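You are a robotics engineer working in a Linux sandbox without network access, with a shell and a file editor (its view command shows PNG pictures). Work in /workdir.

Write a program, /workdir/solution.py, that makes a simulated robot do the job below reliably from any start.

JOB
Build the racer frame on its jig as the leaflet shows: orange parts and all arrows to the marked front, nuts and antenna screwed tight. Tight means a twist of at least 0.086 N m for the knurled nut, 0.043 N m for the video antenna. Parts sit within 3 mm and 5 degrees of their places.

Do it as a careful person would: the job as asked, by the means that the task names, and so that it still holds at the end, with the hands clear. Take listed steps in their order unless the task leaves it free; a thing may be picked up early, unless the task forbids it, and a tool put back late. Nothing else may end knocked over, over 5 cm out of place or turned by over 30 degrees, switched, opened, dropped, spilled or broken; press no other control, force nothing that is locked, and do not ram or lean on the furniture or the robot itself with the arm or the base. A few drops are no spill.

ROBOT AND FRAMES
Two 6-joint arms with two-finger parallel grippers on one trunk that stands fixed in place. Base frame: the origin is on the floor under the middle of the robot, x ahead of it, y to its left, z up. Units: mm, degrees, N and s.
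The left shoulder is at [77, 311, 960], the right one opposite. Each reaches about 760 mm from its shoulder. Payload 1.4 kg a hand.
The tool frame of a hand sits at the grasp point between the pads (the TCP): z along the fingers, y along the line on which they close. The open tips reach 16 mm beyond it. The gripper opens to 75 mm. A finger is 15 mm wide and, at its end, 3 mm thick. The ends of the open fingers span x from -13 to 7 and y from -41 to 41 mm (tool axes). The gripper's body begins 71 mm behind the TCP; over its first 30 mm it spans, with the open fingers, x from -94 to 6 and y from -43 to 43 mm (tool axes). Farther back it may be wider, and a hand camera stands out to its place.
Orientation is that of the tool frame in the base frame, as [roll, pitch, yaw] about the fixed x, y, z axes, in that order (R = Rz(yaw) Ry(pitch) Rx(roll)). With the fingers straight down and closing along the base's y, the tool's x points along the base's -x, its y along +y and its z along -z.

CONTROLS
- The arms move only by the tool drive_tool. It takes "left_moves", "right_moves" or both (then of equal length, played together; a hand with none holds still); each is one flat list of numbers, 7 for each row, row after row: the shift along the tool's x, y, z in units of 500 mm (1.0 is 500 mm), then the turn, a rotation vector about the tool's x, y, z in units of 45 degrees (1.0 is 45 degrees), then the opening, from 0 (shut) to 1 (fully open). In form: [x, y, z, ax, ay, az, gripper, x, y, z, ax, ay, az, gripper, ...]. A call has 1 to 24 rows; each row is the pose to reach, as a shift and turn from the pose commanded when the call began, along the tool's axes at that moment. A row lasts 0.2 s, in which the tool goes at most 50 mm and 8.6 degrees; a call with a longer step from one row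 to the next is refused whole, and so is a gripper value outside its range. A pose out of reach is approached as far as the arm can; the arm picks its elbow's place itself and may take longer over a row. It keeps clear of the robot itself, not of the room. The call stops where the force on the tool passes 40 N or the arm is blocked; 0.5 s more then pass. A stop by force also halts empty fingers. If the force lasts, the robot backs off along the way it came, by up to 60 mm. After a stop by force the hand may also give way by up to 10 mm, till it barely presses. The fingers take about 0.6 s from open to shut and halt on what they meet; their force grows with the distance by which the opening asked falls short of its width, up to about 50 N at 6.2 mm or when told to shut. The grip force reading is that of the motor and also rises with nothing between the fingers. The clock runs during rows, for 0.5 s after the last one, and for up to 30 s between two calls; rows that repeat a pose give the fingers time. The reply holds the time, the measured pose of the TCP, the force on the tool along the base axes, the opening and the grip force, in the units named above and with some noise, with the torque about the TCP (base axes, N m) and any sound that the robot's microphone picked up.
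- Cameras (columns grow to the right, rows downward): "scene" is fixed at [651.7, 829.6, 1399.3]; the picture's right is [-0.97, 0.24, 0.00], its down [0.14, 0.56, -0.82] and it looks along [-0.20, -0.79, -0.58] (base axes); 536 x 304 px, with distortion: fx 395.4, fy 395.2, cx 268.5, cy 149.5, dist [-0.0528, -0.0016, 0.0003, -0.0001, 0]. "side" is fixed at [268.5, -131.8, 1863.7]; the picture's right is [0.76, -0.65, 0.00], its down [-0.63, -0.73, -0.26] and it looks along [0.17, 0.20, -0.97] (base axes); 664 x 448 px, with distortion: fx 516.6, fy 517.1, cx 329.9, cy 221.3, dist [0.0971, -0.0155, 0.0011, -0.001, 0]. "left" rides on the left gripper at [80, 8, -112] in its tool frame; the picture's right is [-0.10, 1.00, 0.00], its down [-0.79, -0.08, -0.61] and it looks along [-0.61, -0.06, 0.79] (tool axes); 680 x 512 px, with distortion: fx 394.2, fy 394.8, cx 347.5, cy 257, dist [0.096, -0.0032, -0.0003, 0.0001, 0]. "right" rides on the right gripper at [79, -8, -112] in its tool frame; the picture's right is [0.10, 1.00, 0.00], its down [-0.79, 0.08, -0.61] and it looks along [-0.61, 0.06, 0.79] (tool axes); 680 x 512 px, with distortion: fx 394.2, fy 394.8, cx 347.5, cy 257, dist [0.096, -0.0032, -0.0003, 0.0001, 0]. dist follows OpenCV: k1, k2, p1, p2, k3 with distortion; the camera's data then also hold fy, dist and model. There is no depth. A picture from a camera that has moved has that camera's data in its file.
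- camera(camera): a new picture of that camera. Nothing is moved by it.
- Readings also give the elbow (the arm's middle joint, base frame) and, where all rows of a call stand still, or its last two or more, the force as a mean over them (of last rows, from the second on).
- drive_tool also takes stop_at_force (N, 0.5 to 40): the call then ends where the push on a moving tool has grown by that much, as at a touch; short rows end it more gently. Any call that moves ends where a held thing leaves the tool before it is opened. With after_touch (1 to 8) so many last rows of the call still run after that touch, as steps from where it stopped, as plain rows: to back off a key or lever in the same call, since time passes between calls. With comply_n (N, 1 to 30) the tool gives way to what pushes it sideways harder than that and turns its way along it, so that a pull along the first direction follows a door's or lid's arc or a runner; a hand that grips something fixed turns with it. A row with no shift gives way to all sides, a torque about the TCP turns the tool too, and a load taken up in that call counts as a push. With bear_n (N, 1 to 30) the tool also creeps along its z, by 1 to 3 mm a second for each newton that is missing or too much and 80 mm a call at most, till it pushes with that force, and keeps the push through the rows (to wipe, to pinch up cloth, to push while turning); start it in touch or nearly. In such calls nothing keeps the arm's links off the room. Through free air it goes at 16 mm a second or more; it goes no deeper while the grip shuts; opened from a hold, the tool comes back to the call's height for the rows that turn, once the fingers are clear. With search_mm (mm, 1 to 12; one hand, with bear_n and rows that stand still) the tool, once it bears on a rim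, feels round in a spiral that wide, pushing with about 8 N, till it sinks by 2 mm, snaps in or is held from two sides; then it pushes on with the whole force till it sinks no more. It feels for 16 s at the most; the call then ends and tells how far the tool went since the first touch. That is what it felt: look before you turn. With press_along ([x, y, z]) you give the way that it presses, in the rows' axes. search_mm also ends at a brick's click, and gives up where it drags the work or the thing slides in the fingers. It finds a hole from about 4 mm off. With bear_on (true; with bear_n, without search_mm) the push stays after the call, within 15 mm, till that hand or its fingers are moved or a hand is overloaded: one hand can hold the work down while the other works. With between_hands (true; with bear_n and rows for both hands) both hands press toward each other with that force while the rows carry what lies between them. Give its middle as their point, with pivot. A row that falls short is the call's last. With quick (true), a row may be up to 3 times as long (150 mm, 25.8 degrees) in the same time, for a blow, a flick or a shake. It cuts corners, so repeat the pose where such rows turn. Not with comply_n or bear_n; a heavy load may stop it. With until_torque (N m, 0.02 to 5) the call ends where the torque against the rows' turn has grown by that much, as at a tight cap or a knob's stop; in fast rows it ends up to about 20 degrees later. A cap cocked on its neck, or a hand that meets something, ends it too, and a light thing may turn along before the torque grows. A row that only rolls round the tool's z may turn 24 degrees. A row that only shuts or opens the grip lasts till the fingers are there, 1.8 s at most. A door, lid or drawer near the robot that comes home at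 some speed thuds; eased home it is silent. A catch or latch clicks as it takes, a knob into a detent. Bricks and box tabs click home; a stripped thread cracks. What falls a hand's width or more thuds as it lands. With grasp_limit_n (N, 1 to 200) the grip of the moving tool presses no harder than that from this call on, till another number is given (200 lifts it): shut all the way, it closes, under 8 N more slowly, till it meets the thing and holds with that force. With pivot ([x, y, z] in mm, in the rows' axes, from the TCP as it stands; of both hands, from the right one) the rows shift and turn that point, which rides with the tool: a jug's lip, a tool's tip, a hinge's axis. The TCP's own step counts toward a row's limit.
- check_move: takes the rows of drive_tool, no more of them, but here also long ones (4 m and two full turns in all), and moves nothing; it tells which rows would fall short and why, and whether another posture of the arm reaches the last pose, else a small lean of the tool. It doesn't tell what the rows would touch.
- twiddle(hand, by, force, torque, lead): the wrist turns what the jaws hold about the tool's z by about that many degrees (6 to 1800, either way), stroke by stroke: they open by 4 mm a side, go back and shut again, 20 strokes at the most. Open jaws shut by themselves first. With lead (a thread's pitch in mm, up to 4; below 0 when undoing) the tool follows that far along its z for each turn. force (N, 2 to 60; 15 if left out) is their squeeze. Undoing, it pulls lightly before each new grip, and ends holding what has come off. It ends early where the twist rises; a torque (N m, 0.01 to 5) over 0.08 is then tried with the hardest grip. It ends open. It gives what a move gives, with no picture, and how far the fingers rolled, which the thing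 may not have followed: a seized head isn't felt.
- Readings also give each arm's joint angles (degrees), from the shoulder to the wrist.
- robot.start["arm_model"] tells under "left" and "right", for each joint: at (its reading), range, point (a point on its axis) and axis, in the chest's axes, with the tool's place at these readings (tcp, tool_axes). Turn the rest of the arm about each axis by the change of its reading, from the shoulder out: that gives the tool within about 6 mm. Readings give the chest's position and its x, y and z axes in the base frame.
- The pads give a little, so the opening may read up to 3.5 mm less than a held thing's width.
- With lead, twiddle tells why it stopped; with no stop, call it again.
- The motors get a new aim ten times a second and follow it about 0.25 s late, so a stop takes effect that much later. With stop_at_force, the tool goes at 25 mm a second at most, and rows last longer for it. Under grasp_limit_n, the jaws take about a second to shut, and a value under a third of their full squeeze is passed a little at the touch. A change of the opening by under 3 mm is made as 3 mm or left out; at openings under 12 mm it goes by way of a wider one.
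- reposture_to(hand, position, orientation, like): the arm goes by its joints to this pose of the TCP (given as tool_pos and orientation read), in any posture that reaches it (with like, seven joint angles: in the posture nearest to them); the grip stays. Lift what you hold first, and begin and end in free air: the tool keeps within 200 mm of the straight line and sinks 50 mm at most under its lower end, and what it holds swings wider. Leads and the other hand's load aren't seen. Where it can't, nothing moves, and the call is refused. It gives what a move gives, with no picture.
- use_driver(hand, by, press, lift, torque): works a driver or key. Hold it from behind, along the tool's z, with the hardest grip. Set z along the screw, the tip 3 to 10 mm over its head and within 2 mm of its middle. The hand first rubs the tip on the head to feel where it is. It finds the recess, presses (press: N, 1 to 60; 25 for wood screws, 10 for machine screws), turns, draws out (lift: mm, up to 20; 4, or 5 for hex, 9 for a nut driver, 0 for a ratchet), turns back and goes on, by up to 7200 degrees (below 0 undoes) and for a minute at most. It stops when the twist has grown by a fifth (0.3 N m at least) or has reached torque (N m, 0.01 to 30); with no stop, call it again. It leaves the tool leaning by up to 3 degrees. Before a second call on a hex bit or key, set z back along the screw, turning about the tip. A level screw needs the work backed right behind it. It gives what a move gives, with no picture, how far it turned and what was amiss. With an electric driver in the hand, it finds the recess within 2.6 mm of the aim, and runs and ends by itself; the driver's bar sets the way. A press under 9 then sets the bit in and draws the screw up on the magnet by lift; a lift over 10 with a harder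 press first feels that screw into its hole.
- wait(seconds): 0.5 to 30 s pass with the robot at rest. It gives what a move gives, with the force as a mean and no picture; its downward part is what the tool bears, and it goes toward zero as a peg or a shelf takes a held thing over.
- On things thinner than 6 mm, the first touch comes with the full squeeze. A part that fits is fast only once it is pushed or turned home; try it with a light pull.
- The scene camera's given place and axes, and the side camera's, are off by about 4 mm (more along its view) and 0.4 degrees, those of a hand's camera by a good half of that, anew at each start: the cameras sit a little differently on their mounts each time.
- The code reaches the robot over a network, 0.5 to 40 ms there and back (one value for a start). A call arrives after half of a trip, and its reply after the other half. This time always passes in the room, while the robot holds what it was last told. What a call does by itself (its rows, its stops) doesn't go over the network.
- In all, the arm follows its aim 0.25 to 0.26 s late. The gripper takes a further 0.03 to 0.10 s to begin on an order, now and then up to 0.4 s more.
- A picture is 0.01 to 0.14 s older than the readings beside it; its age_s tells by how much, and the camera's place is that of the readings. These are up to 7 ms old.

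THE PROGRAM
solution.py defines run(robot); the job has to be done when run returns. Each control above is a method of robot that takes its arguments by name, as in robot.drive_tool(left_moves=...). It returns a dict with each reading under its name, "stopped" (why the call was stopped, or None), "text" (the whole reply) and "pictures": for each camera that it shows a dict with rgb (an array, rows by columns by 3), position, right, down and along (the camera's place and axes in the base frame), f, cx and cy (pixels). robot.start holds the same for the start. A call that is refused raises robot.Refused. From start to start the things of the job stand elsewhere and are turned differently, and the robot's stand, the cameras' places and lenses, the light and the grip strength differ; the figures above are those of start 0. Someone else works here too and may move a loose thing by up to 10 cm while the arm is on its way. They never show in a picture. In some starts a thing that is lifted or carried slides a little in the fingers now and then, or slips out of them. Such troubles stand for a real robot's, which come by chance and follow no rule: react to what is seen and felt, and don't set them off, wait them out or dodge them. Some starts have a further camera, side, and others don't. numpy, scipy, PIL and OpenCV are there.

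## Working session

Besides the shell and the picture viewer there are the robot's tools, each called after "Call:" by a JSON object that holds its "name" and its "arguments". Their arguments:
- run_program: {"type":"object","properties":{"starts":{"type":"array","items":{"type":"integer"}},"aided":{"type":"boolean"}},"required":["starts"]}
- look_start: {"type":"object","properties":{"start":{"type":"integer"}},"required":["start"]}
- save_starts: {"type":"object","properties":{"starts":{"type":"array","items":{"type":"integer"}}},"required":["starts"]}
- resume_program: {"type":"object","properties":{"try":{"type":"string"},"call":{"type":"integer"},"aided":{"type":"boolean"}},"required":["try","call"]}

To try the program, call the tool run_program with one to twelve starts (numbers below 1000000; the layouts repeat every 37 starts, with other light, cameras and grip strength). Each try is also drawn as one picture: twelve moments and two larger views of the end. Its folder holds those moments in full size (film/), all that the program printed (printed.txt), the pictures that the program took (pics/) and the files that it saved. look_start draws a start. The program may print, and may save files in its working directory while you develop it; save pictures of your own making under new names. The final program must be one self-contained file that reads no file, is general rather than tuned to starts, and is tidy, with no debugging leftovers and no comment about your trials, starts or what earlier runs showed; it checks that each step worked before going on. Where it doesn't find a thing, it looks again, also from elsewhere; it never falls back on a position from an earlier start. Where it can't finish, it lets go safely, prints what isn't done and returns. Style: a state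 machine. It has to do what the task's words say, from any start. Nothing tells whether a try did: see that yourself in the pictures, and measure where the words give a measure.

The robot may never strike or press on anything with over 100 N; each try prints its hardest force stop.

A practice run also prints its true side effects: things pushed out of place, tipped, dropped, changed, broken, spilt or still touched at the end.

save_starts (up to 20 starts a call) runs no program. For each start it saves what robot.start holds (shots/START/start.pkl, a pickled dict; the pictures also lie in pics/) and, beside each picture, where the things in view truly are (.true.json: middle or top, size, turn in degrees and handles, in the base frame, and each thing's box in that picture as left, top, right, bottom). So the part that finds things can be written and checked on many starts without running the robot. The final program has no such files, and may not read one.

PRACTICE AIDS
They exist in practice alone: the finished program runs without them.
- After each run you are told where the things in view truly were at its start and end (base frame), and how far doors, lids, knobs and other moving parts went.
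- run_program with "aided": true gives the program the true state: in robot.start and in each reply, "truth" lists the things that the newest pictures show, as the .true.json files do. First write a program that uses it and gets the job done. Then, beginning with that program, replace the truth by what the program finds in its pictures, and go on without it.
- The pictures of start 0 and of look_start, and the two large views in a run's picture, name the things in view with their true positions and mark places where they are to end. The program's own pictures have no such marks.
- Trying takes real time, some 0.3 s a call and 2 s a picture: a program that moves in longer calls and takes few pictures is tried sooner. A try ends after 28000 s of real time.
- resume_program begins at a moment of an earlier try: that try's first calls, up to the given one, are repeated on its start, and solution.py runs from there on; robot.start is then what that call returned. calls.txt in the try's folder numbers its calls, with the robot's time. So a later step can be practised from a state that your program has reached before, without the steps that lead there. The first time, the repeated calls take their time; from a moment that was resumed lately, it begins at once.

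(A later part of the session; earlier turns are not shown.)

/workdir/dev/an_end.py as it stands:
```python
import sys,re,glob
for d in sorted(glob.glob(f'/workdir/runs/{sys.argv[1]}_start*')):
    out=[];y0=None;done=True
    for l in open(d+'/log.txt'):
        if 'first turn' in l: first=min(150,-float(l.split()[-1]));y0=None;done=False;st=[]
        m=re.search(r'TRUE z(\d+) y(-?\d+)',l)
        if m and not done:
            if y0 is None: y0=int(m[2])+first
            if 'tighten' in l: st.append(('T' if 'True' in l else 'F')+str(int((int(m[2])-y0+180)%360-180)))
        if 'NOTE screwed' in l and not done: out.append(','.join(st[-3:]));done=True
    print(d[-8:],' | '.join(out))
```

Call:
{"name": "run_program", "arguments": {"starts": [122,125,129,130,133,134,136,139,141,143,144,146], "aided": true}}

```text
start 122: the program ran to its end; ended at 1885 s after 1204 calls; force stops 0; side effects: none; picture: runs/028_start122/film.png
truly, at the start (base frame, mm): orange motor arm middle [462.0, 262.0, 769.0], turned -90.0 degrees; orange motor arm middle [590.0, 262.0, 769.0], turned -90.0 degrees; blue motor arm middle [526.0, 262.0, 769.0], turned -90.0 degrees; blue motor arm middle [654.0, 262.0, 769.0], turned -90.0 degrees; arm clamp middle [643.0, -138.0, 750.0], turned -90.0 degrees; speed controller middle [553.0, -138.0, 752.0], turned 0.0 degrees; flight controller middle [553.0, -214.0, 752.0], turned -90.0 degrees; camera cage middle [393.0, -133.0, 751.0], turned -164.0 degrees; tail mount middle [485.0, -319.0, 760.0], turned -36.0 degrees; top plate middle [643.0, -242.0, 751.0], turned -90.0 degrees; knurled nut middle [425.0, 102.0, 746.0], turned 13.0 degrees; knurled nut middle [438.0, 67.0, 746.0], turned -2.0 degrees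; knurled nut middle [443.0, -2.0, 746.0], turned -90.0 degrees; knurled nut middle [430.0, -43.0, 746.0], turned -67.0 degrees; video antenna middle [553.0, -275.0, 768.0], turned -90.0 degrees; frame building board middle [558.0, 25.0, 745.0], turned -90.0 degrees
truly, at the end (base frame, mm): orange motor arm middle [537.0, -27.0, 781.0], turned -134.0 degrees; orange motor arm middle [538.0, 77.0, 781.0], turned 132.0 degrees; blue motor arm middle [640.0, -25.0, 781.0], turned -43.0 degrees; blue motor arm middle [638.0, 76.0, 781.0], turned 46.0 degrees; arm clamp middle [588.0, 25.0, 767.0], turned -90.0 degrees; speed controller middle [588.0, 24.0, 772.0], turned -90.0 degrees; flight controller middle [588.0, 25.0, 780.0], turned -90.0 degrees; camera cage middle [540.0, 25.0, 777.0], turned -90.0 degrees; tail mount middle [634.0, 24.0, 781.0], turned -90.0 degrees; top plate middle [588.0, 25.0, 794.0], turned -90.0 degrees; knurled nut middle [616.0, -3.0, 799.0], turned -48.0 degrees; knurled nut middle [616.0, 53.0, 799.0], turned 60.0 degrees; knurled nut middle [560.0, -3.0, 799.0], turned -95.0 degrees; knurled nut middle [560.0, 53.0, 799.0], turned -68.0 degrees; video antenna middle [648.0, 24.0, 823.0], turned -104.0 degrees
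Not done: video antenna
steps left 1

start 125: the program ran to its end; ended at 1631 s after 1087 calls; force stops 0; side effects: none; picture: runs/028_start125/film.png
truly, at the start (base frame, mm): orange motor arm middle [412.0, 212.0, 769.0], turned -90.0 degrees; orange motor arm middle [540.0, 212.0, 769.0], turned -90.0 degrees; blue motor arm middle [476.0, 212.0, 769.0], turned -90.0 degrees; blue motor arm middle [604.0, 212.0, 769.0], turned -90.0 degrees; arm clamp middle [593.0, -188.0, 750.0], turned -90.0 degrees; speed controller middle [503.0, -188.0, 752.0], turned 0.0 degrees; flight controller middle [503.0, -264.0, 752.0], turned -90.0 degrees; camera cage middle [333.0, 135.0, 745.0], turned 99.0 degrees; tail mount middle [336.0, -174.0, 754.0], turned -32.0 degrees; top plate middle [593.0, -292.0, 751.0], turned -90.0 degrees; knurled nut middle [393.0, 56.0, 746.0], turned -90.0 degrees; knurled nut middle [393.0, 2.0, 746.0], turned -90.0 degrees; knurled nut middle [406.0, -30.0, 746.0], turned -47.0 degrees; knurled nut middle [393.0, -106.0, 746.0], turned -90.0 degrees; video antenna middle [503.0, -325.0, 768.0], turned -90.0 degrees; frame building board middle [508.0, -25.0, 745.0], turned -90.0 degrees
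truly, at the end (base frame, mm): orange motor arm middle [487.0, -76.0, 781.0], turned -135.0 degrees; orange motor arm middle [488.0, 28.0, 781.0], turned 133.0 degrees; blue motor arm middle [590.0, 26.0, 781.0], turned 44.0 degrees; blue motor arm middle [590.0, -76.0, 781.0], turned -45.0 degrees; arm clamp middle [538.0, -25.0, 767.0], turned -90.0 degrees; speed controller middle [538.0, -24.0, 772.0], turned -90.0 degrees; flight controller middle [538.0, -24.0, 780.0], turned -90.0 degrees; camera cage middle [491.0, -25.0, 777.0], turned -90.0 degrees; tail mount middle [584.0, -25.0, 781.0], turned -90.0 degrees; top plate middle [538.0, -24.0, 794.0], turned -90.0 degrees; knurled nut middle [510.0, -53.0, 799.0], turned -144.0 degrees; knurled nut middle [510.0, 3.0, 799.0], turned -41.0 degrees; knurled nut middle [566.0, 3.0, 799.0], turned 53.0 degrees; knurled nut middle [566.0, -53.0, 799.0], turned -88.0 degrees; video antenna middle [599.0, -25.0, 823.0], turned -145.0 degrees; power plug middle [590.0, 516.0, 736.0], turned -90.0 degrees
Not done: video antenna
steps left 1

start 129: the program ran to its end; ended at 1779 s after 1202 calls; force stops 0; side effects: none; picture: runs/028_start129/film.png
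truly, at the start (base frame, mm): orange motor arm middle [412.0, 212.0, 769.0], turned -90.0 degrees; orange motor arm middle [540.0, 212.0, 769.0], turned -90.0 degrees; blue motor arm middle [476.0, 212.0, 769.0], turned -90.0 degrees; blue motor arm middle [604.0, 212.0, 769.0], turned -90.0 degrees; arm clamp middle [593.0, -188.0, 750.0], turned -90.0 degrees; speed controller middle [503.0, -188.0, 752.0], turned 0.0 degrees; flight controller middle [503.0, -264.0, 752.0], turned -90.0 degrees; camera cage middle [450.0, -383.0, 747.0], turned 72.0 degrees; tail mount middle [365.0, -342.0, 760.0], turned 67.0 degrees; top plate middle [593.0, -292.0, 751.0], turned -90.0 degrees; knurled nut middle [393.0, 56.0, 746.0], turned -90.0 degrees; knurled nut middle [384.0, -9.0, 746.0], turned -33.0 degrees; knurled nut middle [393.0, -52.0, 746.0], turned -90.0 degrees; knurled nut middle [375.0, -117.0, 746.0], turned 154.0 degrees; video antenna middle [503.0, -325.0, 768.0], turned -90.0 degrees; frame building board middle [508.0, -25.0, 745.0], turned -90.0 degrees
truly, at the end (base frame, mm): orange motor arm middle [486.0, -76.0, 781.0], turned -135.0 degrees; orange motor arm middle [488.0, 28.0, 781.0], turned 132.0 degrees; blue motor arm middle [590.0, 25.0, 781.0], turned 43.0 degrees; blue motor arm middle [589.0, -75.0, 781.0], turned -43.0 degrees; arm clamp middle [538.0, -25.0, 767.0], turned -91.0 degrees; speed controller middle [537.0, -25.0, 772.0], turned -90.0 degrees; flight controller middle [537.0, -25.0, 780.0], turned -90.0 degrees; camera cage middle [490.0, -24.0, 777.0], turned -90.0 degrees; tail mount middle [584.0, -25.0, 781.0], turned -90.0 degrees; top plate middle [538.0, -25.0, 794.0], turned -90.0 degrees; knurled nut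 middle [566.0, 3.0, 799.0], turned -2.0 degrees; knurled nut middle [510.0, 3.0, 799.0], turned 46.0 degrees; knurled nut middle [566.0, -53.0, 799.0], turned -128.0 degrees; knurled nut middle [510.0, -53.0, 799.0], turned 116.0 degrees; video antenna middle [598.0, -25.0, 823.0], turned -45.0 degrees; power plug middle [590.0, 516.0, 736.0], turned -90.0 degrees
Not done: video antenna
steps left 1

start 130: the program ran to its end; ended at 1551 s after 1041 calls; force stops 0; side effects: none; picture: runs/028_start130/film.png
truly, at the start (base frame, mm): orange motor arm middle [362.0, 162.0, 769.0], turned -90.0 degrees; orange motor arm middle [490.0, 162.0, 769.0], turned -90.0 degrees; blue motor arm middle [426.0, 162.0, 769.0], turned -90.0 degrees; blue motor arm middle [554.0, 162.0, 769.0], turned -90.0 degrees; arm clamp middle [543.0, -238.0, 750.0], turned -90.0 degrees; speed controller middle [453.0, -238.0, 752.0], turned 0.0 degrees; flight controller middle [453.0, -314.0, 752.0], turned -90.0 degrees; camera cage middle [310.0, -266.0, 756.0], turned 141.0 degrees; tail mount middle [277.0, -382.0, 753.0], turned 98.0 degrees; top plate middle [543.0, -342.0, 751.0], turned -90.0 degrees; knurled nut middle [341.0, -12.0, 746.0], turned -165.0 degrees; knurled nut middle [343.0, -48.0, 746.0], turned -90.0 degrees; knurled nut middle [343.0, -102.0, 746.0], turned -90.0 degrees; knurled nut middle [323.0, -144.0, 746.0], turned 31.0 degrees; video antenna middle [453.0, -375.0, 768.0], turned -90.0 degrees; bottom plate middle [488.0, -75.0, 781.0], turned -90.0 degrees
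truly, at the end (base frame, mm): orange motor arm middle [436.0, -126.0, 781.0], turned -135.0 degrees; orange motor arm middle [437.0, -23.0, 781.0], turned 135.0 degrees; blue motor arm middle [539.0, -24.0, 781.0], turned 46.0 degrees; blue motor arm middle [539.0, -127.0, 781.0], turned -47.0 degrees; arm clamp middle [488.0, -75.0, 767.0], turned -90.0 degrees; speed controller middle [489.0, -75.0, 772.0], turned -90.0 degrees; flight controller middle [489.0, -75.0, 780.0], turned -90.0 degrees; camera cage middle [441.0, -74.0, 777.0], turned -90.0 degrees; tail mount middle [534.0, -75.0, 781.0], turned -90.0 degrees; top plate middle [488.0, -75.0, 794.0], turned -90.0 degrees; knurled nut middle [460.0, -47.0, 799.0], turned 101.0 degrees; knurled nut middle [516.0, -47.0, 799.0], turned 175.0 degrees; knurled nut middle [516.0, -103.0, 799.0], turned -163.0 degrees; knurled nut middle [460.0, -103.0, 799.0], turned 91.0 degrees; video antenna middle [549.0, -75.0, 821.0], turned 14.0 degrees; power plug middle [540.0, 466.0, 736.0], turned -90.0 degrees
steps left 0

start 133: the program ran to its end; ended at 1778 s after 1180 calls; force stops 0; side effects: none; picture: runs/028_start133/film.png
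truly, at the start (base frame, mm): orange motor arm middle [412.0, 212.0, 769.0], turned -90.0 degrees; orange motor arm middle [540.0, 212.0, 769.0], turned -90.0 degrees; blue motor arm middle [476.0, 212.0, 769.0], turned -90.0 degrees; blue motor arm middle [604.0, 212.0, 769.0], turned -90.0 degrees; arm clamp middle [593.0, -188.0, 750.0], turned -90.0 degrees; speed controller middle [503.0, -188.0, 752.0], turned 0.0 degrees; flight controller middle [503.0, -264.0, 752.0], turned -90.0 degrees; camera cage middle [564.0, 79.0, 756.0], turned 98.0 degrees; tail mount middle [434.0, -285.0, 760.0], turned 123.0 degrees; top plate middle [593.0, -292.0, 751.0], turned -90.0 degrees; knurled nut middle [393.0, 56.0, 746.0], turned -90.0 degrees; knurled nut middle [393.0, 2.0, 746.0], turned -90.0 degrees; knurled nut middle [393.0, -36.0, 746.0], turned 159.0 degrees; knurled nut middle [393.0, -106.0, 746.0], turned -90.0 degrees; video antenna middle [515.0, -337.0, 749.0], turned -105.0 degrees; bottom plate middle [538.0, -25.0, 781.0], turned -90.0 degrees
truly, at the end (base frame, mm): orange motor arm middle [488.0, -77.0, 781.0], turned -134.0 degrees; orange motor arm middle [488.0, 28.0, 781.0], turned 133.0 degrees; blue motor arm middle [590.0, 26.0, 781.0], turned 44.0 degrees; blue motor arm middle [591.0, -74.0, 781.0], turned -42.0 degrees; arm clamp middle [538.0, -25.0, 767.0], turned -90.0 degrees; speed controller middle [539.0, -25.0, 772.0], turned -90.0 degrees; flight controller middle [539.0, -25.0, 780.0], turned -90.0 degrees; camera cage middle [491.0, -25.0, 777.0], turned -90.0 degrees; tail mount middle [584.0, -25.0, 781.0], turned -90.0 degrees; top plate middle [538.0, -25.0, 794.0], turned -90.0 degrees; knurled nut middle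 [510.0, 3.0, 799.0], turned -73.0 degrees; knurled nut middle [566.0, 3.0, 799.0], turned -116.0 degrees; knurled nut middle [567.0, -53.0, 799.0], turned -149.0 degrees; knurled nut middle [511.0, -53.0, 799.0], turned -37.0 degrees; video antenna middle [599.0, -24.0, 823.0], turned 121.0 degrees; power plug middle [590.0, 516.0, 736.0], turned -90.0 degrees
Not done: video antenna
steps left 1

start 134: the program ran to its end; ended at 1653 s after 1081 calls; force stops 0; side effects: none; picture: runs/028_start134/film.png
truly, at the start (base frame, mm): orange motor arm middle [362.0, 212.0, 769.0], turned -90.0 degrees; orange motor arm middle [490.0, 212.0, 769.0], turned -90.0 degrees; blue motor arm middle [426.0, 212.0, 769.0], turned -90.0 degrees; blue motor arm middle [554.0, 212.0, 769.0], turned -90.0 degrees; arm clamp middle [543.0, -188.0, 750.0], turned -90.0 degrees; speed controller middle [453.0, -188.0, 752.0], turned 0.0 degrees; flight controller middle [453.0, -264.0, 752.0], turned -90.0 degrees; camera cage middle [457.0, 79.0, 756.0], turned 130.0 degrees; tail mount middle [354.0, -332.0, 760.0], turned -40.0 degrees; top plate middle [543.0, -292.0, 751.0], turned -90.0 degrees; knurled nut middle [353.0, 54.0, 746.0], turned -1.0 degrees; knurled nut middle [343.0, 2.0, 746.0], turned -90.0 degrees; knurled nut middle [359.0, -64.0, 746.0], turned 113.0 degrees; knurled nut middle [343.0, -106.0, 746.0], turned -90.0 degrees; video antenna middle [471.0, -317.0, 749.0], turned -125.0 degrees; power plug middle [540.0, 516.0, 736.0], turned -90.0 degrees
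truly, at the end (base frame, mm): orange motor arm middle [437.0, -75.0, 781.0], turned -136.0 degrees; orange motor arm middle [438.0, 27.0, 781.0], turned 134.0 degrees; blue motor arm middle [540.0, 26.0, 781.0], turned 45.0 degrees; blue motor arm middle [540.0, -75.0, 781.0], turned -44.0 degrees; arm clamp middle [489.0, -25.0, 767.0], turned -90.0 degrees; speed controller middle [489.0, -25.0, 772.0], turned -90.0 degrees; flight controller middle [488.0, -25.0, 780.0], turned -90.0 degrees; camera cage middle [441.0, -24.0, 777.0], turned -90.0 degrees; tail mount middle [535.0, -25.0, 781.0], turned -90.0 degrees; top plate middle [488.0, -25.0, 794.0], turned -90.0 degrees; knurled nut middle [460.0, -53.0, 799.0], turned -70.0 degrees; knurled nut middle [460.0, 3.0, 799.0], turned 151.0 degrees; knurled nut middle [516.0, 3.0, 799.0], turned 39.0 degrees; knurled nut middle [516.0, -53.0, 799.0], turned -148.0 degrees; video antenna middle [549.0, -25.0, 821.0], turned -29.0 degrees; power plug middle [540.0, 516.0, 736.0], turned -90.0 degrees
steps left 0

start 136: the program ran to its end; ended at 1934 s after 1232 calls; force stops 0; side effects: none; picture: runs/028_start136/film.png
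truly, at the start (base frame, mm): orange motor arm middle [412.0, 162.0, 769.0], turned -90.0 degrees; orange motor arm middle [540.0, 162.0, 769.0], turned -90.0 degrees; blue motor arm middle [476.0, 162.0, 769.0], turned -90.0 degrees; blue motor arm middle [604.0, 162.0, 769.0], turned -90.0 degrees; arm clamp middle [593.0, -238.0, 750.0], turned -90.0 degrees; speed controller middle [503.0, -238.0, 752.0], turned 0.0 degrees; flight controller middle [503.0, -314.0, 752.0], turned -90.0 degrees; camera cage middle [399.0, -249.0, 756.0], turned -59.0 degrees; tail mount middle [442.0, -389.0, 760.0], turned -88.0 degrees; top plate middle [593.0, -342.0, 751.0], turned -90.0 degrees; knurled nut middle [393.0, 6.0, 746.0], turned -90.0 degrees; knurled nut middle [393.0, -48.0, 746.0], turned -90.0 degrees; knurled nut middle [393.0, -102.0, 746.0], turned -90.0 degrees; knurled nut middle [393.0, -156.0, 746.0], turned -90.0 degrees; video antenna middle [520.0, -391.0, 749.0], turned -158.0 degrees; power plug middle [590.0, 466.0, 736.0], turned -90.0 degrees
truly, at the end (base frame, mm): orange motor arm middle [487.0, -126.0, 781.0], turned -135.0 degrees; orange motor arm middle [486.0, -24.0, 781.0], turned 134.0 degrees; blue motor arm middle [589.0, -25.0, 781.0], turned 44.0 degrees; blue motor arm middle [590.0, -126.0, 781.0], turned -43.0 degrees; arm clamp middle [538.0, -75.0, 767.0], turned -90.0 degrees; speed controller middle [537.0, -75.0, 772.0], turned -90.0 degrees; flight controller middle [538.0, -75.0, 780.0], turned -90.0 degrees; camera cage middle [490.0, -75.0, 777.0], turned -90.0 degrees; tail mount middle [584.0, -76.0, 781.0], turned -90.0 degrees; top plate middle [538.0, -75.0, 794.0], turned -90.0 degrees; knurled nut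 middle [510.0, -47.0, 799.0], turned 126.0 degrees; knurled nut middle [566.0, -47.0, 799.0], turned 71.0 degrees; knurled nut middle [566.0, -103.0, 799.0], turned -113.0 degrees; knurled nut middle [510.0, -103.0, 799.0], turned -137.0 degrees; video antenna middle [598.0, -76.0, 821.0], turned -150.0 degrees; power plug middle [590.0, 466.0, 736.0], turned -90.0 degrees
steps left 0

start 139: the program ran to its end; ended at 1702 s after 1132 calls; force stops 0; side effects: none; picture: runs/028_start139/film.png
truly, at the start (base frame, mm): orange motor arm middle [412.0, 262.0, 769.0], turned -90.0 degrees; orange motor arm middle [540.0, 262.0, 769.0], turned -90.0 degrees; blue motor arm middle [476.0, 262.0, 769.0], turned -90.0 degrees; blue motor arm middle [604.0, 262.0, 769.0], turned -90.0 degrees; arm clamp middle [593.0, -138.0, 750.0], turned -90.0 degrees; speed controller middle [503.0, -138.0, 752.0], turned 0.0 degrees; flight controller middle [503.0, -214.0, 752.0], turned -90.0 degrees; camera cage middle [358.0, -131.0, 756.0], turned 130.0 degrees; tail mount middle [414.0, -233.0, 760.0], turned 6.0 degrees; top plate middle [593.0, -242.0, 751.0], turned -90.0 degrees; knurled nut middle [393.0, 106.0, 746.0], turned -90.0 degrees; knurled nut middle [393.0, 52.0, 746.0], turned -90.0 degrees; knurled nut middle [376.0, 7.0, 746.0], turned 113.0 degrees; knurled nut middle [393.0, -56.0, 746.0], turned -90.0 degrees; video antenna middle [487.0, -258.0, 749.0], turned 166.0 degrees; bottom plate middle [538.0, 25.0, 781.0], turned -90.0 degrees
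truly, at the end (base frame, mm): orange motor arm middle [486.0, -26.0, 781.0], turned -136.0 degrees; orange motor arm middle [488.0, 78.0, 781.0], turned 132.0 degrees; blue motor arm middle [589.0, 76.0, 781.0], turned 45.0 degrees; blue motor arm middle [589.0, -25.0, 781.0], turned -43.0 degrees; arm clamp middle [538.0, 25.0, 767.0], turned -90.0 degrees; speed controller middle [538.0, 25.0, 772.0], turned -90.0 degrees; flight controller middle [538.0, 25.0, 780.0], turned -90.0 degrees; camera cage middle [490.0, 26.0, 777.0], turned -90.0 degrees; tail mount middle [583.0, 25.0, 781.0], turned -90.0 degrees; top plate middle [538.0, 25.0, 794.0], turned -90.0 degrees; knurled nut middle [510.0, 53.0, 799.0], turned -107.0 degrees; knurled nut middle [566.0, 53.0, 799.0], turned -57.0 degrees; knurled nut middle [509.0, -3.0, 799.0], turned 121.0 degrees; knurled nut middle [565.0, -3.0, 799.0], turned -105.0 degrees; video antenna middle [598.0, 25.0, 823.0], turned 151.0 degrees; power plug middle [590.0, 566.0, 736.0], turned -90.0 degrees
Not done: video antenna
steps left 1

start 141: the program ran to its end; ended at 1537 s after 976 calls; force stops 0; side effects: none; picture: runs/028_start141/film.png
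truly, at the start (base frame, mm): orange motor arm middle [362.0, 162.0, 769.0], turned -90.0 degrees; orange motor arm middle [490.0, 162.0, 769.0], turned -90.0 degrees; blue motor arm middle [426.0, 162.0, 769.0], turned -90.0 degrees; blue motor arm middle [554.0, 162.0, 769.0], turned -90.0 degrees; arm clamp middle [543.0, -238.0, 750.0], turned -90.0 degrees; speed controller middle [453.0, -238.0, 752.0], turned 0.0 degrees; flight controller middle [453.0, -314.0, 752.0], turned -90.0 degrees; camera cage middle [470.0, 16.0, 756.0], turned 63.0 degrees; tail mount middle [468.0, -443.0, 749.0], turned 3.0 degrees; top plate middle [543.0, -342.0, 751.0], turned -90.0 degrees; knurled nut middle [343.0, 6.0, 746.0], turned -90.0 degrees; knurled nut middle [325.0, -50.0, 746.0], turned -13.0 degrees; knurled nut middle [343.0, -102.0, 746.0], turned -90.0 degrees; knurled nut middle [329.0, -170.0, 746.0], turned -40.0 degrees; video antenna middle [453.0, -375.0, 768.0], turned -90.0 degrees; bottom plate middle [488.0, -75.0, 781.0], turned -90.0 degrees
truly, at the end (base frame, mm): orange motor arm middle [437.0, -126.0, 781.0], turned -136.0 degrees; orange motor arm middle [437.0, -24.0, 781.0], turned 136.0 degrees; blue motor arm middle [540.0, -126.0, 781.0], turned -45.0 degrees; blue motor arm middle [539.0, -24.0, 781.0], turned 46.0 degrees; arm clamp middle [488.0, -75.0, 767.0], turned -90.0 degrees; speed controller middle [488.0, -75.0, 772.0], turned -90.0 degrees; flight controller middle [488.0, -75.0, 780.0], turned -90.0 degrees; camera cage middle [441.0, -75.0, 777.0], turned -90.0 degrees; tail mount middle [535.0, -75.0, 781.0], turned -90.0 degrees; top plate middle [488.0, -75.0, 794.0], turned -90.0 degrees; knurled nut middle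 [516.0, -47.0, 799.0], turned -62.0 degrees; knurled nut middle [460.0, -47.0, 799.0], turned -121.0 degrees; knurled nut middle [516.0, -103.0, 799.0], turned -154.0 degrees; knurled nut middle [460.0, -103.0, 799.0], turned -96.0 degrees; video antenna middle [549.0, -75.0, 821.0], turned 1.0 degrees; power plug middle [540.0, 466.0, 736.0], turned -90.0 degrees
steps left 0

start 143: the program ran to its end; ended at 1535 s after 1022 calls; force stops 0; side effects: none; picture: runs/028_start143/film.png
truly, at the start (base frame, mm): orange motor arm middle [362.0, 162.0, 769.0], turned -90.0 degrees; orange motor arm middle [490.0, 162.0, 769.0], turned -90.0 degrees; blue motor arm middle [426.0, 162.0, 769.0], turned -90.0 degrees; blue motor arm middle [554.0, 162.0, 769.0], turned -90.0 degrees; arm clamp middle [543.0, -238.0, 750.0], turned -90.0 degrees; speed controller middle [453.0, -238.0, 752.0], turned 0.0 degrees; flight controller middle [453.0, -314.0, 752.0], turned -90.0 degrees; camera cage middle [382.0, -232.0, 756.0], turned 173.0 degrees; tail mount middle [308.0, -330.0, 760.0], turned -125.0 degrees; top plate middle [543.0, -342.0, 751.0], turned -90.0 degrees; knurled nut middle [343.0, 6.0, 746.0], turned -90.0 degrees; knurled nut middle [359.0, -31.0, 746.0], turned -163.0 degrees; knurled nut middle [343.0, -102.0, 746.0], turned -90.0 degrees; knurled nut middle [353.0, -171.0, 746.0], turned 176.0 degrees; video antenna middle [458.0, -357.0, 748.0], turned 133.0 degrees; power plug middle [540.0, 466.0, 736.0], turned -90.0 degrees
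truly, at the end (base frame, mm): orange motor arm middle [436.0, -125.0, 781.0], turned -137.0 degrees; orange motor arm middle [438.0, -23.0, 781.0], turned 133.0 degrees; blue motor arm middle [540.0, -25.0, 781.0], turned 44.0 degrees; blue motor arm middle [540.0, -126.0, 781.0], turned -44.0 degrees; arm clamp middle [488.0, -75.0, 767.0], turned -90.0 degrees; speed controller middle [488.0, -75.0, 772.0], turned -90.0 degrees; flight controller middle [489.0, -75.0, 780.0], turned -90.0 degrees; camera cage middle [441.0, -74.0, 777.0], turned -90.0 degrees; tail mount middle [534.0, -75.0, 781.0], turned -90.0 degrees; top plate middle [488.0, -75.0, 794.0], turned -90.0 degrees; knurled nut middle [460.0, -47.0, 799.0], turned 154.0 degrees; knurled nut middle [516.0, -47.0, 799.0], turned 116.0 degrees; knurled nut middle [516.0, -103.0, 799.0], turned 178.0 degrees; knurled nut middle [460.0, -103.0, 799.0], turned -148.0 degrees; video antenna middle [549.0, -75.0, 821.0], turned -177.0 degrees; power plug middle [540.0, 466.0, 736.0], turned -90.0 degrees
steps left 0

start 144: the program ran to its end; ended at 1951 s after 1343 calls; force stops 0; side effects: none; picture: runs/028_start144/film.png
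truly, at the start (base frame, mm): orange motor arm middle [412.0, 262.0, 769.0], turned -90.0 degrees; orange motor arm middle [540.0, 262.0, 769.0], turned -90.0 degrees; blue motor arm middle [476.0, 262.0, 769.0], turned -90.0 degrees; blue motor arm middle [604.0, 262.0, 769.0], turned -90.0 degrees; arm clamp middle [593.0, -138.0, 750.0], turned -90.0 degrees; speed controller middle [503.0, -138.0, 752.0], turned 0.0 degrees; flight controller middle [503.0, -214.0, 752.0], turned -90.0 degrees; camera cage middle [412.0, -147.0, 756.0], turned -122.0 degrees; tail mount middle [406.0, -280.0, 760.0], turned -104.0 degrees; top plate middle [593.0, -242.0, 751.0], turned -90.0 degrees; knurled nut middle [393.0, 106.0, 746.0], turned -90.0 degrees; knurled nut middle [393.0, 52.0, 746.0], turned -90.0 degrees; knurled nut middle [393.0, -2.0, 746.0], turned -90.0 degrees; knurled nut middle [393.0, -56.0, 746.0], turned -90.0 degrees; video antenna middle [526.0, -290.0, 749.0], turned 8.0 degrees; power plug middle [590.0, 566.0, 736.0], turned -90.0 degrees
truly, at the end (base frame, mm): orange motor arm middle [478.0, -26.0, 783.0], turned -135.0 degrees; orange motor arm middle [479.0, 77.0, 783.0], turned 133.0 degrees; blue motor arm middle [582.0, 75.0, 782.0], turned 43.0 degrees; blue motor arm middle [582.0, -25.0, 782.0], turned -42.0 degrees; arm clamp middle [529.0, 25.0, 768.0], turned -91.0 degrees; speed controller middle [529.0, 25.0, 773.0], turned -91.0 degrees; flight controller middle [529.0, 25.0, 781.0], turned -90.0 degrees; camera cage middle [482.0, 26.0, 778.0], turned -90.0 degrees; tail mount middle [575.0, 25.0, 781.0], turned -90.0 degrees; top plate middle [529.0, 25.0, 795.0], turned -90.0 degrees; knurled nut middle [502.0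, 53.0, 800.0], turned -143.0 degrees; knurled nut middle [558.0, 53.0, 800.0], turned 6.0 degrees; knurled nut middle [557.0, -3.0, 800.0], turned -123.0 degrees; knurled nut middle [501.0, -3.0, 800.0], turned -61.0 degrees; video antenna middle [590.0, 25.0, 823.0], turned 60.0 degrees; power plug middle [590.0, 566.0, 736.0], turned -90.0 degrees
Not done: video antenna
steps left 1

start 146: the program ran to its end; ended at 1562 s after 1037 calls; force stops 0; side effects: none; picture: runs/028_start146/film.png
truly, at the start (base frame, mm): orange motor arm middle [362.0, 212.0, 769.0], turned -90.0 degrees; orange motor arm middle [490.0, 212.0, 769.0], turned -90.0 degrees; blue motor arm middle [426.0, 212.0, 769.0], turned -90.0 degrees; blue motor arm middle [554.0, 212.0, 769.0], turned -90.0 degrees; arm clamp middle [543.0, -188.0, 750.0], turned -90.0 degrees; speed controller middle [453.0, -188.0, 752.0], turned 0.0 degrees; flight controller middle [453.0, -264.0, 752.0], turned -90.0 degrees; camera cage middle [370.0, -190.0, 756.0], turned -90.0 degrees; tail mount middle [392.0, -312.0, 760.0], turned -92.0 degrees; top plate middle [543.0, -292.0, 751.0], turned -90.0 degrees; knurled nut middle [343.0, 56.0, 746.0], turned -90.0 degrees; knurled nut middle [348.0, -9.0, 746.0], turned 169.0 degrees; knurled nut middle [343.0, -52.0, 746.0], turned -90.0 degrees; knurled nut middle [343.0, -106.0, 746.0], turned -90.0 degrees; video antenna middle [473.0, -336.0, 749.0], turned 41.0 degrees; bottom plate middle [488.0, -25.0, 781.0], turned -90.0 degrees
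truly, at the end (base frame, mm): orange motor arm middle [435.0, -75.0, 781.0], turned -138.0 degrees; orange motor arm middle [438.0, 27.0, 781.0], turned 134.0 degrees; blue motor arm middle [540.0, 26.0, 781.0], turned 45.0 degrees; blue motor arm middle [540.0, -76.0, 781.0], turned -44.0 degrees; arm clamp middle [488.0, -25.0, 767.0], turned -90.0 degrees; speed controller middle [488.0, -25.0, 772.0], turned -90.0 degrees; flight controller middle [488.0, -25.0, 780.0], turned -90.0 degrees; camera cage middle [440.0, -24.0, 777.0], turned -90.0 degrees; tail mount middle [534.0, -25.0, 781.0], turned -90.0 degrees; top plate middle [488.0, -25.0, 794.0], turned -90.0 degrees; knurled nut middle [460.0, 3.0, 799.0], turned 131.0 degrees; knurled nut middle [516.0, 3.0, 799.0], turned 26.0 degrees; knurled nut middle [516.0, -53.0, 799.0], turned -178.0 degrees; knurled nut middle [460.0, -53.0, 799.0], turned -98.0 degrees; video antenna middle [549.0, -26.0, 821.0], turned -75.0 degrees; power plug middle [540.0, 516.0, 736.0], turned -90.0 degrees
steps left 0
```

```bash
cd /workdir; for s in 122 125 129 133 139 144 130 134; do echo "== $s"; awk '/PLAN video antenna/{f=1} f' runs/028_start$s/log.txt | grep "TROUBLE\|first turn\|NOTE sweep\|  height\|NOTE screwed\|SEATED" | cut -c1-230 | head -9; done
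```

```text
== 122
[1124 1768] first turn -15
[1128 1772] SEATED video antenna [-0.23 -0.31  2.21 -0.35 -0.14 -0.51] frame [ 0.28 -0.16  0.01  0.66  0.02  0.35] 0.83
[1128 1772] NOTE sweep left y5t48 5 -55
[1133 1789]   height 1.79 left 1065 [ -0.26  -0.26  -0.38  -0.1   -0.1  -10.9 ] frame [ 0.24 -0.31  0.09  0.69 -0.14  0.35] 0.77 0.80 TRUE z823 y-105 t0 arms 1 -3 2 1
[1135 1791]   height 1.70 left 1065 [ -0.1   -0.31  -0.47   0.15  -0.05 -13.26] frame [ 0.26 -0.31  0.09  0.68 -0.13  0.36] 0.00 0.84 TRUE z823 y-105 t0 arms 1 -3 2 1
[1135 1791] TROUBLE the frame is not seen in its jig
[1139 1794] SEATED video antenna [ -0.14  -0.31   1.77  -0.58  -0.23 -14.23] frame [ 0.21 -0.35  0.08  0.53 -0.36  0.34] 0.84
[1139 1794] NOTE sweep left y5t48 5 -55
[1141 1799]   height 1.81 left 1065 [ -0.13   0.08  -0.36   0.1   -0.03 -11.84] frame [ 0.31 -0.04  0.09  0.63 -0.27  0.37] 0.80 0.78 TRUE z823 y-105 t0 arms 1 -3 2 1
== 125
[1032 1579] first turn -70
[1036 1584] SEATED video antenna [-0.03  0.43  2.19  0.64 -0.32 -4.  ] frame [-0.08  0.37 -0.22 -0.3  -0.08 -0.37] 0.86
[1036 1584] NOTE sweep right y60t42 60 -10
[1038 1586]   height 2.48 left 1010 [-0.07 -1.77  0.42 -0.17 -0.14  4.03] frame [-0.13  0.68 -0.24 -0.35 -0.07 -0.33] 0.00 0.88 TRUE z823 y-145 t0 arms 0 -2 -1 0
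[1038 1586] TROUBLE the frame is not seen in its jig
[1042 1589] SEATED video antenna [ -0.51  -1.46   2.51   0.39  -0.37 -10.6 ] frame [-0.18  0.75 -0.33 -0.93 -0.22 -0.18] 0.89
[1042 1589] NOTE sweep right y60t42 60 -10
[1044 1592]   height 2.29 left 1010 [ 0.03 -0.75  0.23 -0.11 -0.15  3.86] frame [-0.19  0.84 -0.32 -1.07 -0.22 -0.14] 0.00 0.86 TRUE z823 y-145 t0 arms 0 -2 -1 0
[1044 1592] TROUBLE the frame is not seen in its jig
== 129
[1142 1714] first turn -75
[1146 1720] SEATED video antenna [ 0.12  0.1   1.95 -0.13 -0.32 -3.19] frame [-0.01  0.52 -0.57  0.16 -0.28 -0.13] 0.77
[1146 1720] NOTE sweep right y65t42 65 -10
[1148 1722]   height 2.02 left 1005 [  0.15  -1.12  -0.03   0.16  -0.02 -11.22] frame [-0.07  0.75 -0.58  0.09 -0.27 -0.11] 0.00 0.78 TRUE z823 y-45 t0 arms 0 -3 -2 2
[1148 1722] TROUBLE the frame is not seen in its jig
[1152 1725] SEATED video antenna [  -1.16    0.47    1.93   -0.02    0.13 -130.73] frame [-0.27  0.63 -0.83  0.01 -0.2  -0.16] 0.76
[1152 1725] NOTE sweep right y65t42 65 -10
[1154 1728]   height 2.28 left 1005 [ 0.12 -0.45  0.23  0.23  0.02 -6.36] frame [-0.3   0.66 -0.86 -0.08 -0.2  -0.15] 0.00 0.77 TRUE z823 y-45 t0 arms 0 -3 -2 2
[1154 1728] TROUBLE the frame is not seen in its jig
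== 133
[1123 1719] first turn -85
[1127 1726] SEATED video antenna [0.01 0.39 1.91 0.34 0.18 0.95] frame [-0.28  0.29 -0.24 -0.28  0.01  0.15] 0.82
[1127 1726] NOTE sweep right y60t42 60 -5
[1129 1729]   height 2.43 left 995 [-0.05 -0.9   0.4  -0.22 -0.16 15.04] frame [-0.28  0.44 -0.3  -0.32  0.04  0.18] 0.00 0.76 TRUE z823 y121 t0 arms 1 -2 -1 3
[1129 1729] TROUBLE the frame is not seen in its jig
[1133 1732] SEATED video antenna [ -0.25  -0.64   2.47   0.18  -0.65 -13.63] frame [-0.15  0.51 -0.22 -0.8  -0.14  0.35] 0.84
[1133 1732] NOTE sweep right y60t42 60 -5
[1135 1735]   height 1.96 left 995 [ 0.21 -1.01 -0.06  0.31 -0.31 -7.53] frame [-0.13  0.65 -0.2  -1.01 -0.15  0.43] 0.00 0.74 TRUE z823 y121 t0 arms 1 -2 -1 3
[1135 1735] TROUBLE the frame is not seen in its jig
== 139
[1052 1571] first turn -80
[1056 1577] SEATED video antenna [-0.08  0.24  1.79 -0.03 -0.2  -1.22] frame [-0.33 -0.22 -0.01  0.02 -0.09  0.02] 0.79
[1056 1577] NOTE sweep left y10t42 10 -65
[1061 1594]   height 1.91 left 1000 [-0.46 -0.12 -0.13 -0.13  0.08  0.23] frame [-0.21 -0.19 -0.11  0.19 -0.19  0.07] 0.79 0.83 TRUE z823 y151 t0 arms -1 -3 0 2
[1063 1596]   height 1.60 left 1000 [-0.1  -0.06 -0.44 -0.03  0.06  1.1 ] frame [-0.21 -0.19 -0.1   0.19 -0.19  0.07] 0.00 0.74 TRUE z823 y151 t0 arms -1 -3 0 2
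[1063 1596] TROUBLE the frame is not seen in its jig
[1067 1600] SEATED video antenna [ -0.07   0.12   1.62   0.05   0.32 -72.8 ] frame [-0.18 -0.19 -0.04  0.15 -0.27  0.11] 0.80
[1067 1600] NOTE sweep left y10t42 10 -65
[1069 1605]   height 1.84 left 1000 [-0.37 -0.17 -0.2  -0.09  0.16 -0.49] frame [-0.07  0.07 -0.06  0.26 -0.17  0.14] 0.79 0.87 TRUE z823 y151 t0 arms -1 -3 0 2
== 144
[1286 1890] first turn -90
[1290 1897] SEATED video antenna [ 0.22  0.34  1.96  0.29 -0.06  0.87] frame [-9.82 -0.59  1.06 -0.09  0.78 -0.26] 0.77
[1290 1897] NOTE sweep right y65t42 65 -5
[1292 1900]   height 2.51 left 990 [ 0.06  0.32  0.49  0.09  0.18 -8.1 ] frame [-9.94 -0.58  0.93 -0.14  0.79 -0.24] 0.00 0.70 TRUE z823 y60 t1 arms 0 -2 -2 3
[1292 1900] TROUBLE the frame is not seen in its jig
[1296 1904] SEATED video antenna [  0.49   0.17   2.58   0.16  -0.82 -75.89] frame [-9.7  -0.39  1.25 -0.58  0.79 -0.26] 0.82
[1296 1904] NOTE sweep right y65t42 65 -5
[1298 1906]   height 1.87 left 990 [-0.02  0.47 -0.15 -0.13  0.13  7.6 ] frame [-9.65 -0.39  1.33 -0.58  0.77 -0.25] 0.00 0.69 TRUE z823 y60 t1 arms 0 -2 -2 3
[1298 1906] TROUBLE the frame is not seen in its jig
== 130
[995 1450] first turn -100
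[999 1457] SEATED video antenna [ 0.13  0.37  1.91 -0.04  0.2  -0.15] frame [ 0.08  0.09  0.15  0.16 -0.06 -0.01] 0.75
[999 1457] NOTE sweep right y80t24 80 -30
[1001 1459]   height 1.88 left 980 [-0.39 -0.2  -0.12 -0.09 -0.05  3.11] frame [ 0.2  -0.1   0.08 -0.06 -0.   -0.13] 0.72 0.85 TRUE z823 y-85 t0 arms 0 0 1 -2
[1003 1462]   height 1.78 left 980 [-0.15 -0.03 -0.22  0.14  0.04  5.45] frame [ 0.28 -0.1   0.02 -0.03 -0.07 -0.16] 0.71 0.78 TRUE z823 y-85 t0 arms 0 0 1 -2
[1014 1492]   height 0.82 left 540 [ -0.3   -0.05  -0.28   0.17   0.18 -10.73] frame [ 0.36 -0.1  -0.   -0.   -0.12 -0.17] 0.71 0.74 TRUE z822 y-165 t0 arms 0 0 1 -2
[1025 1527]   height -0.13 left 50 [-0.22 -0.14 -0.23  0.1   0.17 -8.02] frame [ 0.4  -0.09  0.01 -0.01 -0.13 -0.19] 0.71 0.63 TRUE z821 y68 t0 arms 0 0 1 -1
[1028 1534]   height -0.08 left 0 [ -0.34  -0.05  -0.08   0.14   0.18 -10.43] frame [ 0.43 -0.04  0.03 -0.01 -0.14 -0.21] 0.72 0.71 TRUE z821 y16 t0 arms 0 0 1 -2
[1031 1537]   height -0.08 left 0 [-0.31 -0.05 -0.08  0.13  0.11 -8.57] frame [ 0.46  0.01  0.05 -0.02 -0.16 -0.22] 0.71 0.73 TRUE z821 y15 t0 arms 0 0 1 -2
== 134
[960 1457] TROUBLE the hand ran into something
[1002 1506] first turn -95
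[1006 1514] SEATED video antenna [ 0.01 -0.2   1.96  0.12  0.1   1.52] frame [-0.52  0.44 -0.1   0.04  0.2   0.21] 0.65
[1006 1514] NOTE sweep right y75t24 75 -15
[1008 1518]   height 2.56 left 985 [-0.39 -0.01  0.55 -0.14  0.05 11.09] frame [-0.21  0.19 -0.08  0.04  0.34  0.08] 0.61 0.73 TRUE z823 y-123 t0 arms -1 -1 0 1
[1010 1521]   height 2.03 left 985 [  0.16   0.01   0.03   0.02   0.02 -10.53] frame [-0.01  0.18 -0.13 -0.1   0.23 -0.1 ] 0.73 0.62 TRUE z823 y-123 t0 arms -1 -1 0 1
[1027 1555]   height 1.13 left 535 [ 0.19 -0.01  0.04  0.07 -0.01  1.96] frame [ 0.1   0.19 -0.22 -0.13  0.1  -0.14] 0.66 0.77 TRUE z822 y152 t0 arms -1 -1 0 1
[1046 1595] TROUBLE the fingers lost the video antenna
[1049 1598] NOTE sweep right y70t24 70 -15
```

```bash
cd /workdir; for d in runs/028_start*; do echo "== $d"; grep "TROUBLE" $d/log.txt | sed 's/\[\([0-9]*\) [0-9]*\] TROUBLE/\1/' | awk '{c=$1;$1="";if($0==p){n++}else{if(p)print "  ",pc,p,(n>1?"x" n:"");p=$0;pc=c;n=1}}END{if(p)print "  ",pc,p,(n>1?"x" n:"")}'; done; cd dev; python3 an_end.py 028; python3 an_dip.py 028
```

```text
== runs/028_start122
   1135  the frame is not seen in its jig x10
== runs/028_start125
   1038  the frame is not seen in its jig x10
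== runs/028_start129
   1055  the fingers lost the knurled nut 
   1148  the frame is not seen in its jig x10
== runs/028_start130
   201  the orange motor arm does not go onto its pins 
   501  the hand was stopped on its way 
== runs/028_start133
   1129  the frame is not seen in its jig x10
== runs/028_start134
   589  the fingers lost the knurled nut x3
   960  the hand ran into something 
   1046  the fingers lost the video antenna 
== runs/028_start136
   252  the orange motor arm does not sit on its pins 
   917  the fingers lost the knurled nut x8
== runs/028_start139
   79  the hand was stopped on its way 
   1063  the frame is not seen in its jig x10
== runs/028_start141
   31  the hand was stopped on its way 
== runs/028_start143
== runs/028_start144
   577  the fingers lost the knurled nut 
   652  the frame is not seen in its jig 
   786  the fingers lost the knurled nut x4
   978  the frame is not seen in its jig x12
== runs/028_start146
start122 T-24,T-30,T-31 | T-27,T-29,T-30 | T-28,T-34,T-34 | T-31,T-33,T-35
start125 T-26,T-33,T-33 | T-34,T-35,T-35 | T-20,T-21,T-22 | T-31,T-32,T-33
start129 T-27,T-28,T-29 | T-29,T-30,T-32 | T-27,T-28,T-30 | T-35,T-41,T-41
start130 T-27,T-28,T-30 | T-32,T-34,T-35 | T-36,T-37,T-39 | T-36,T-36,T-37 | T1,T0,T-1
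start133 T-27,T-29,T-32 | T-38,T-47,T-49 | T-27,T-29,T-29 | T-33,T-37,T-38
start134 T-34,T-38,T-40 | T-31,T-34,T-35 | T-27,T-32,T-34 | T-38,T-42,T-45 | T-1,T-1,T-1
start136 T152,T152,T152 | T-30,T-31,T-31 | T-40,T-61,T-61 | T-20,T-24,T-28 | T0,T0,T0
start139 T-27,T-31,T-33 | T-28,T-34,T-35 | T-23,T-25,T-26 | T-95,T-95,T-95
start141 T-30,T-35,T-36 | T-27,T-32,T-33 | T-22,T-26,T-29 | T-146,T-148,T-151 | T1,T0,T0
start143 T-26,T-28,T-29 | T-43,T-47,T-51 | T-27,T-31,T-35 | T-34,T-36,T-38 | T3,T0,T0
start144 T-36,T-36,T-36 | T-43,T-43,T-44 | T-29,T-31,T-31 | T-55,T-56,T-56
start146 T-131,T-131,T-131 | T-32,T-31,T-37 | T-30,T-32,T-33 | T-27,T-30,T-30 | T-1,T-2,T-2
start125 knurled nut c y45t25 s (0.5,1.3|0.1) (-0.3,-0.6|-2.8) (0.4,0.7|1.1) (-0.2,-0.3|-1.8)
48 gain -0.008479976348090718 rms 1.0184393698203147 [(0.3, np.float64(1.2)), (0.5, np.float64(1.45)), (0.7, np.float64(1.76)), (1, np.float64(2.29))]
216 mean [ 0.29  0.1  -1.56] sd [0.92 0.69 1.88] success 0.5416666666666666
```

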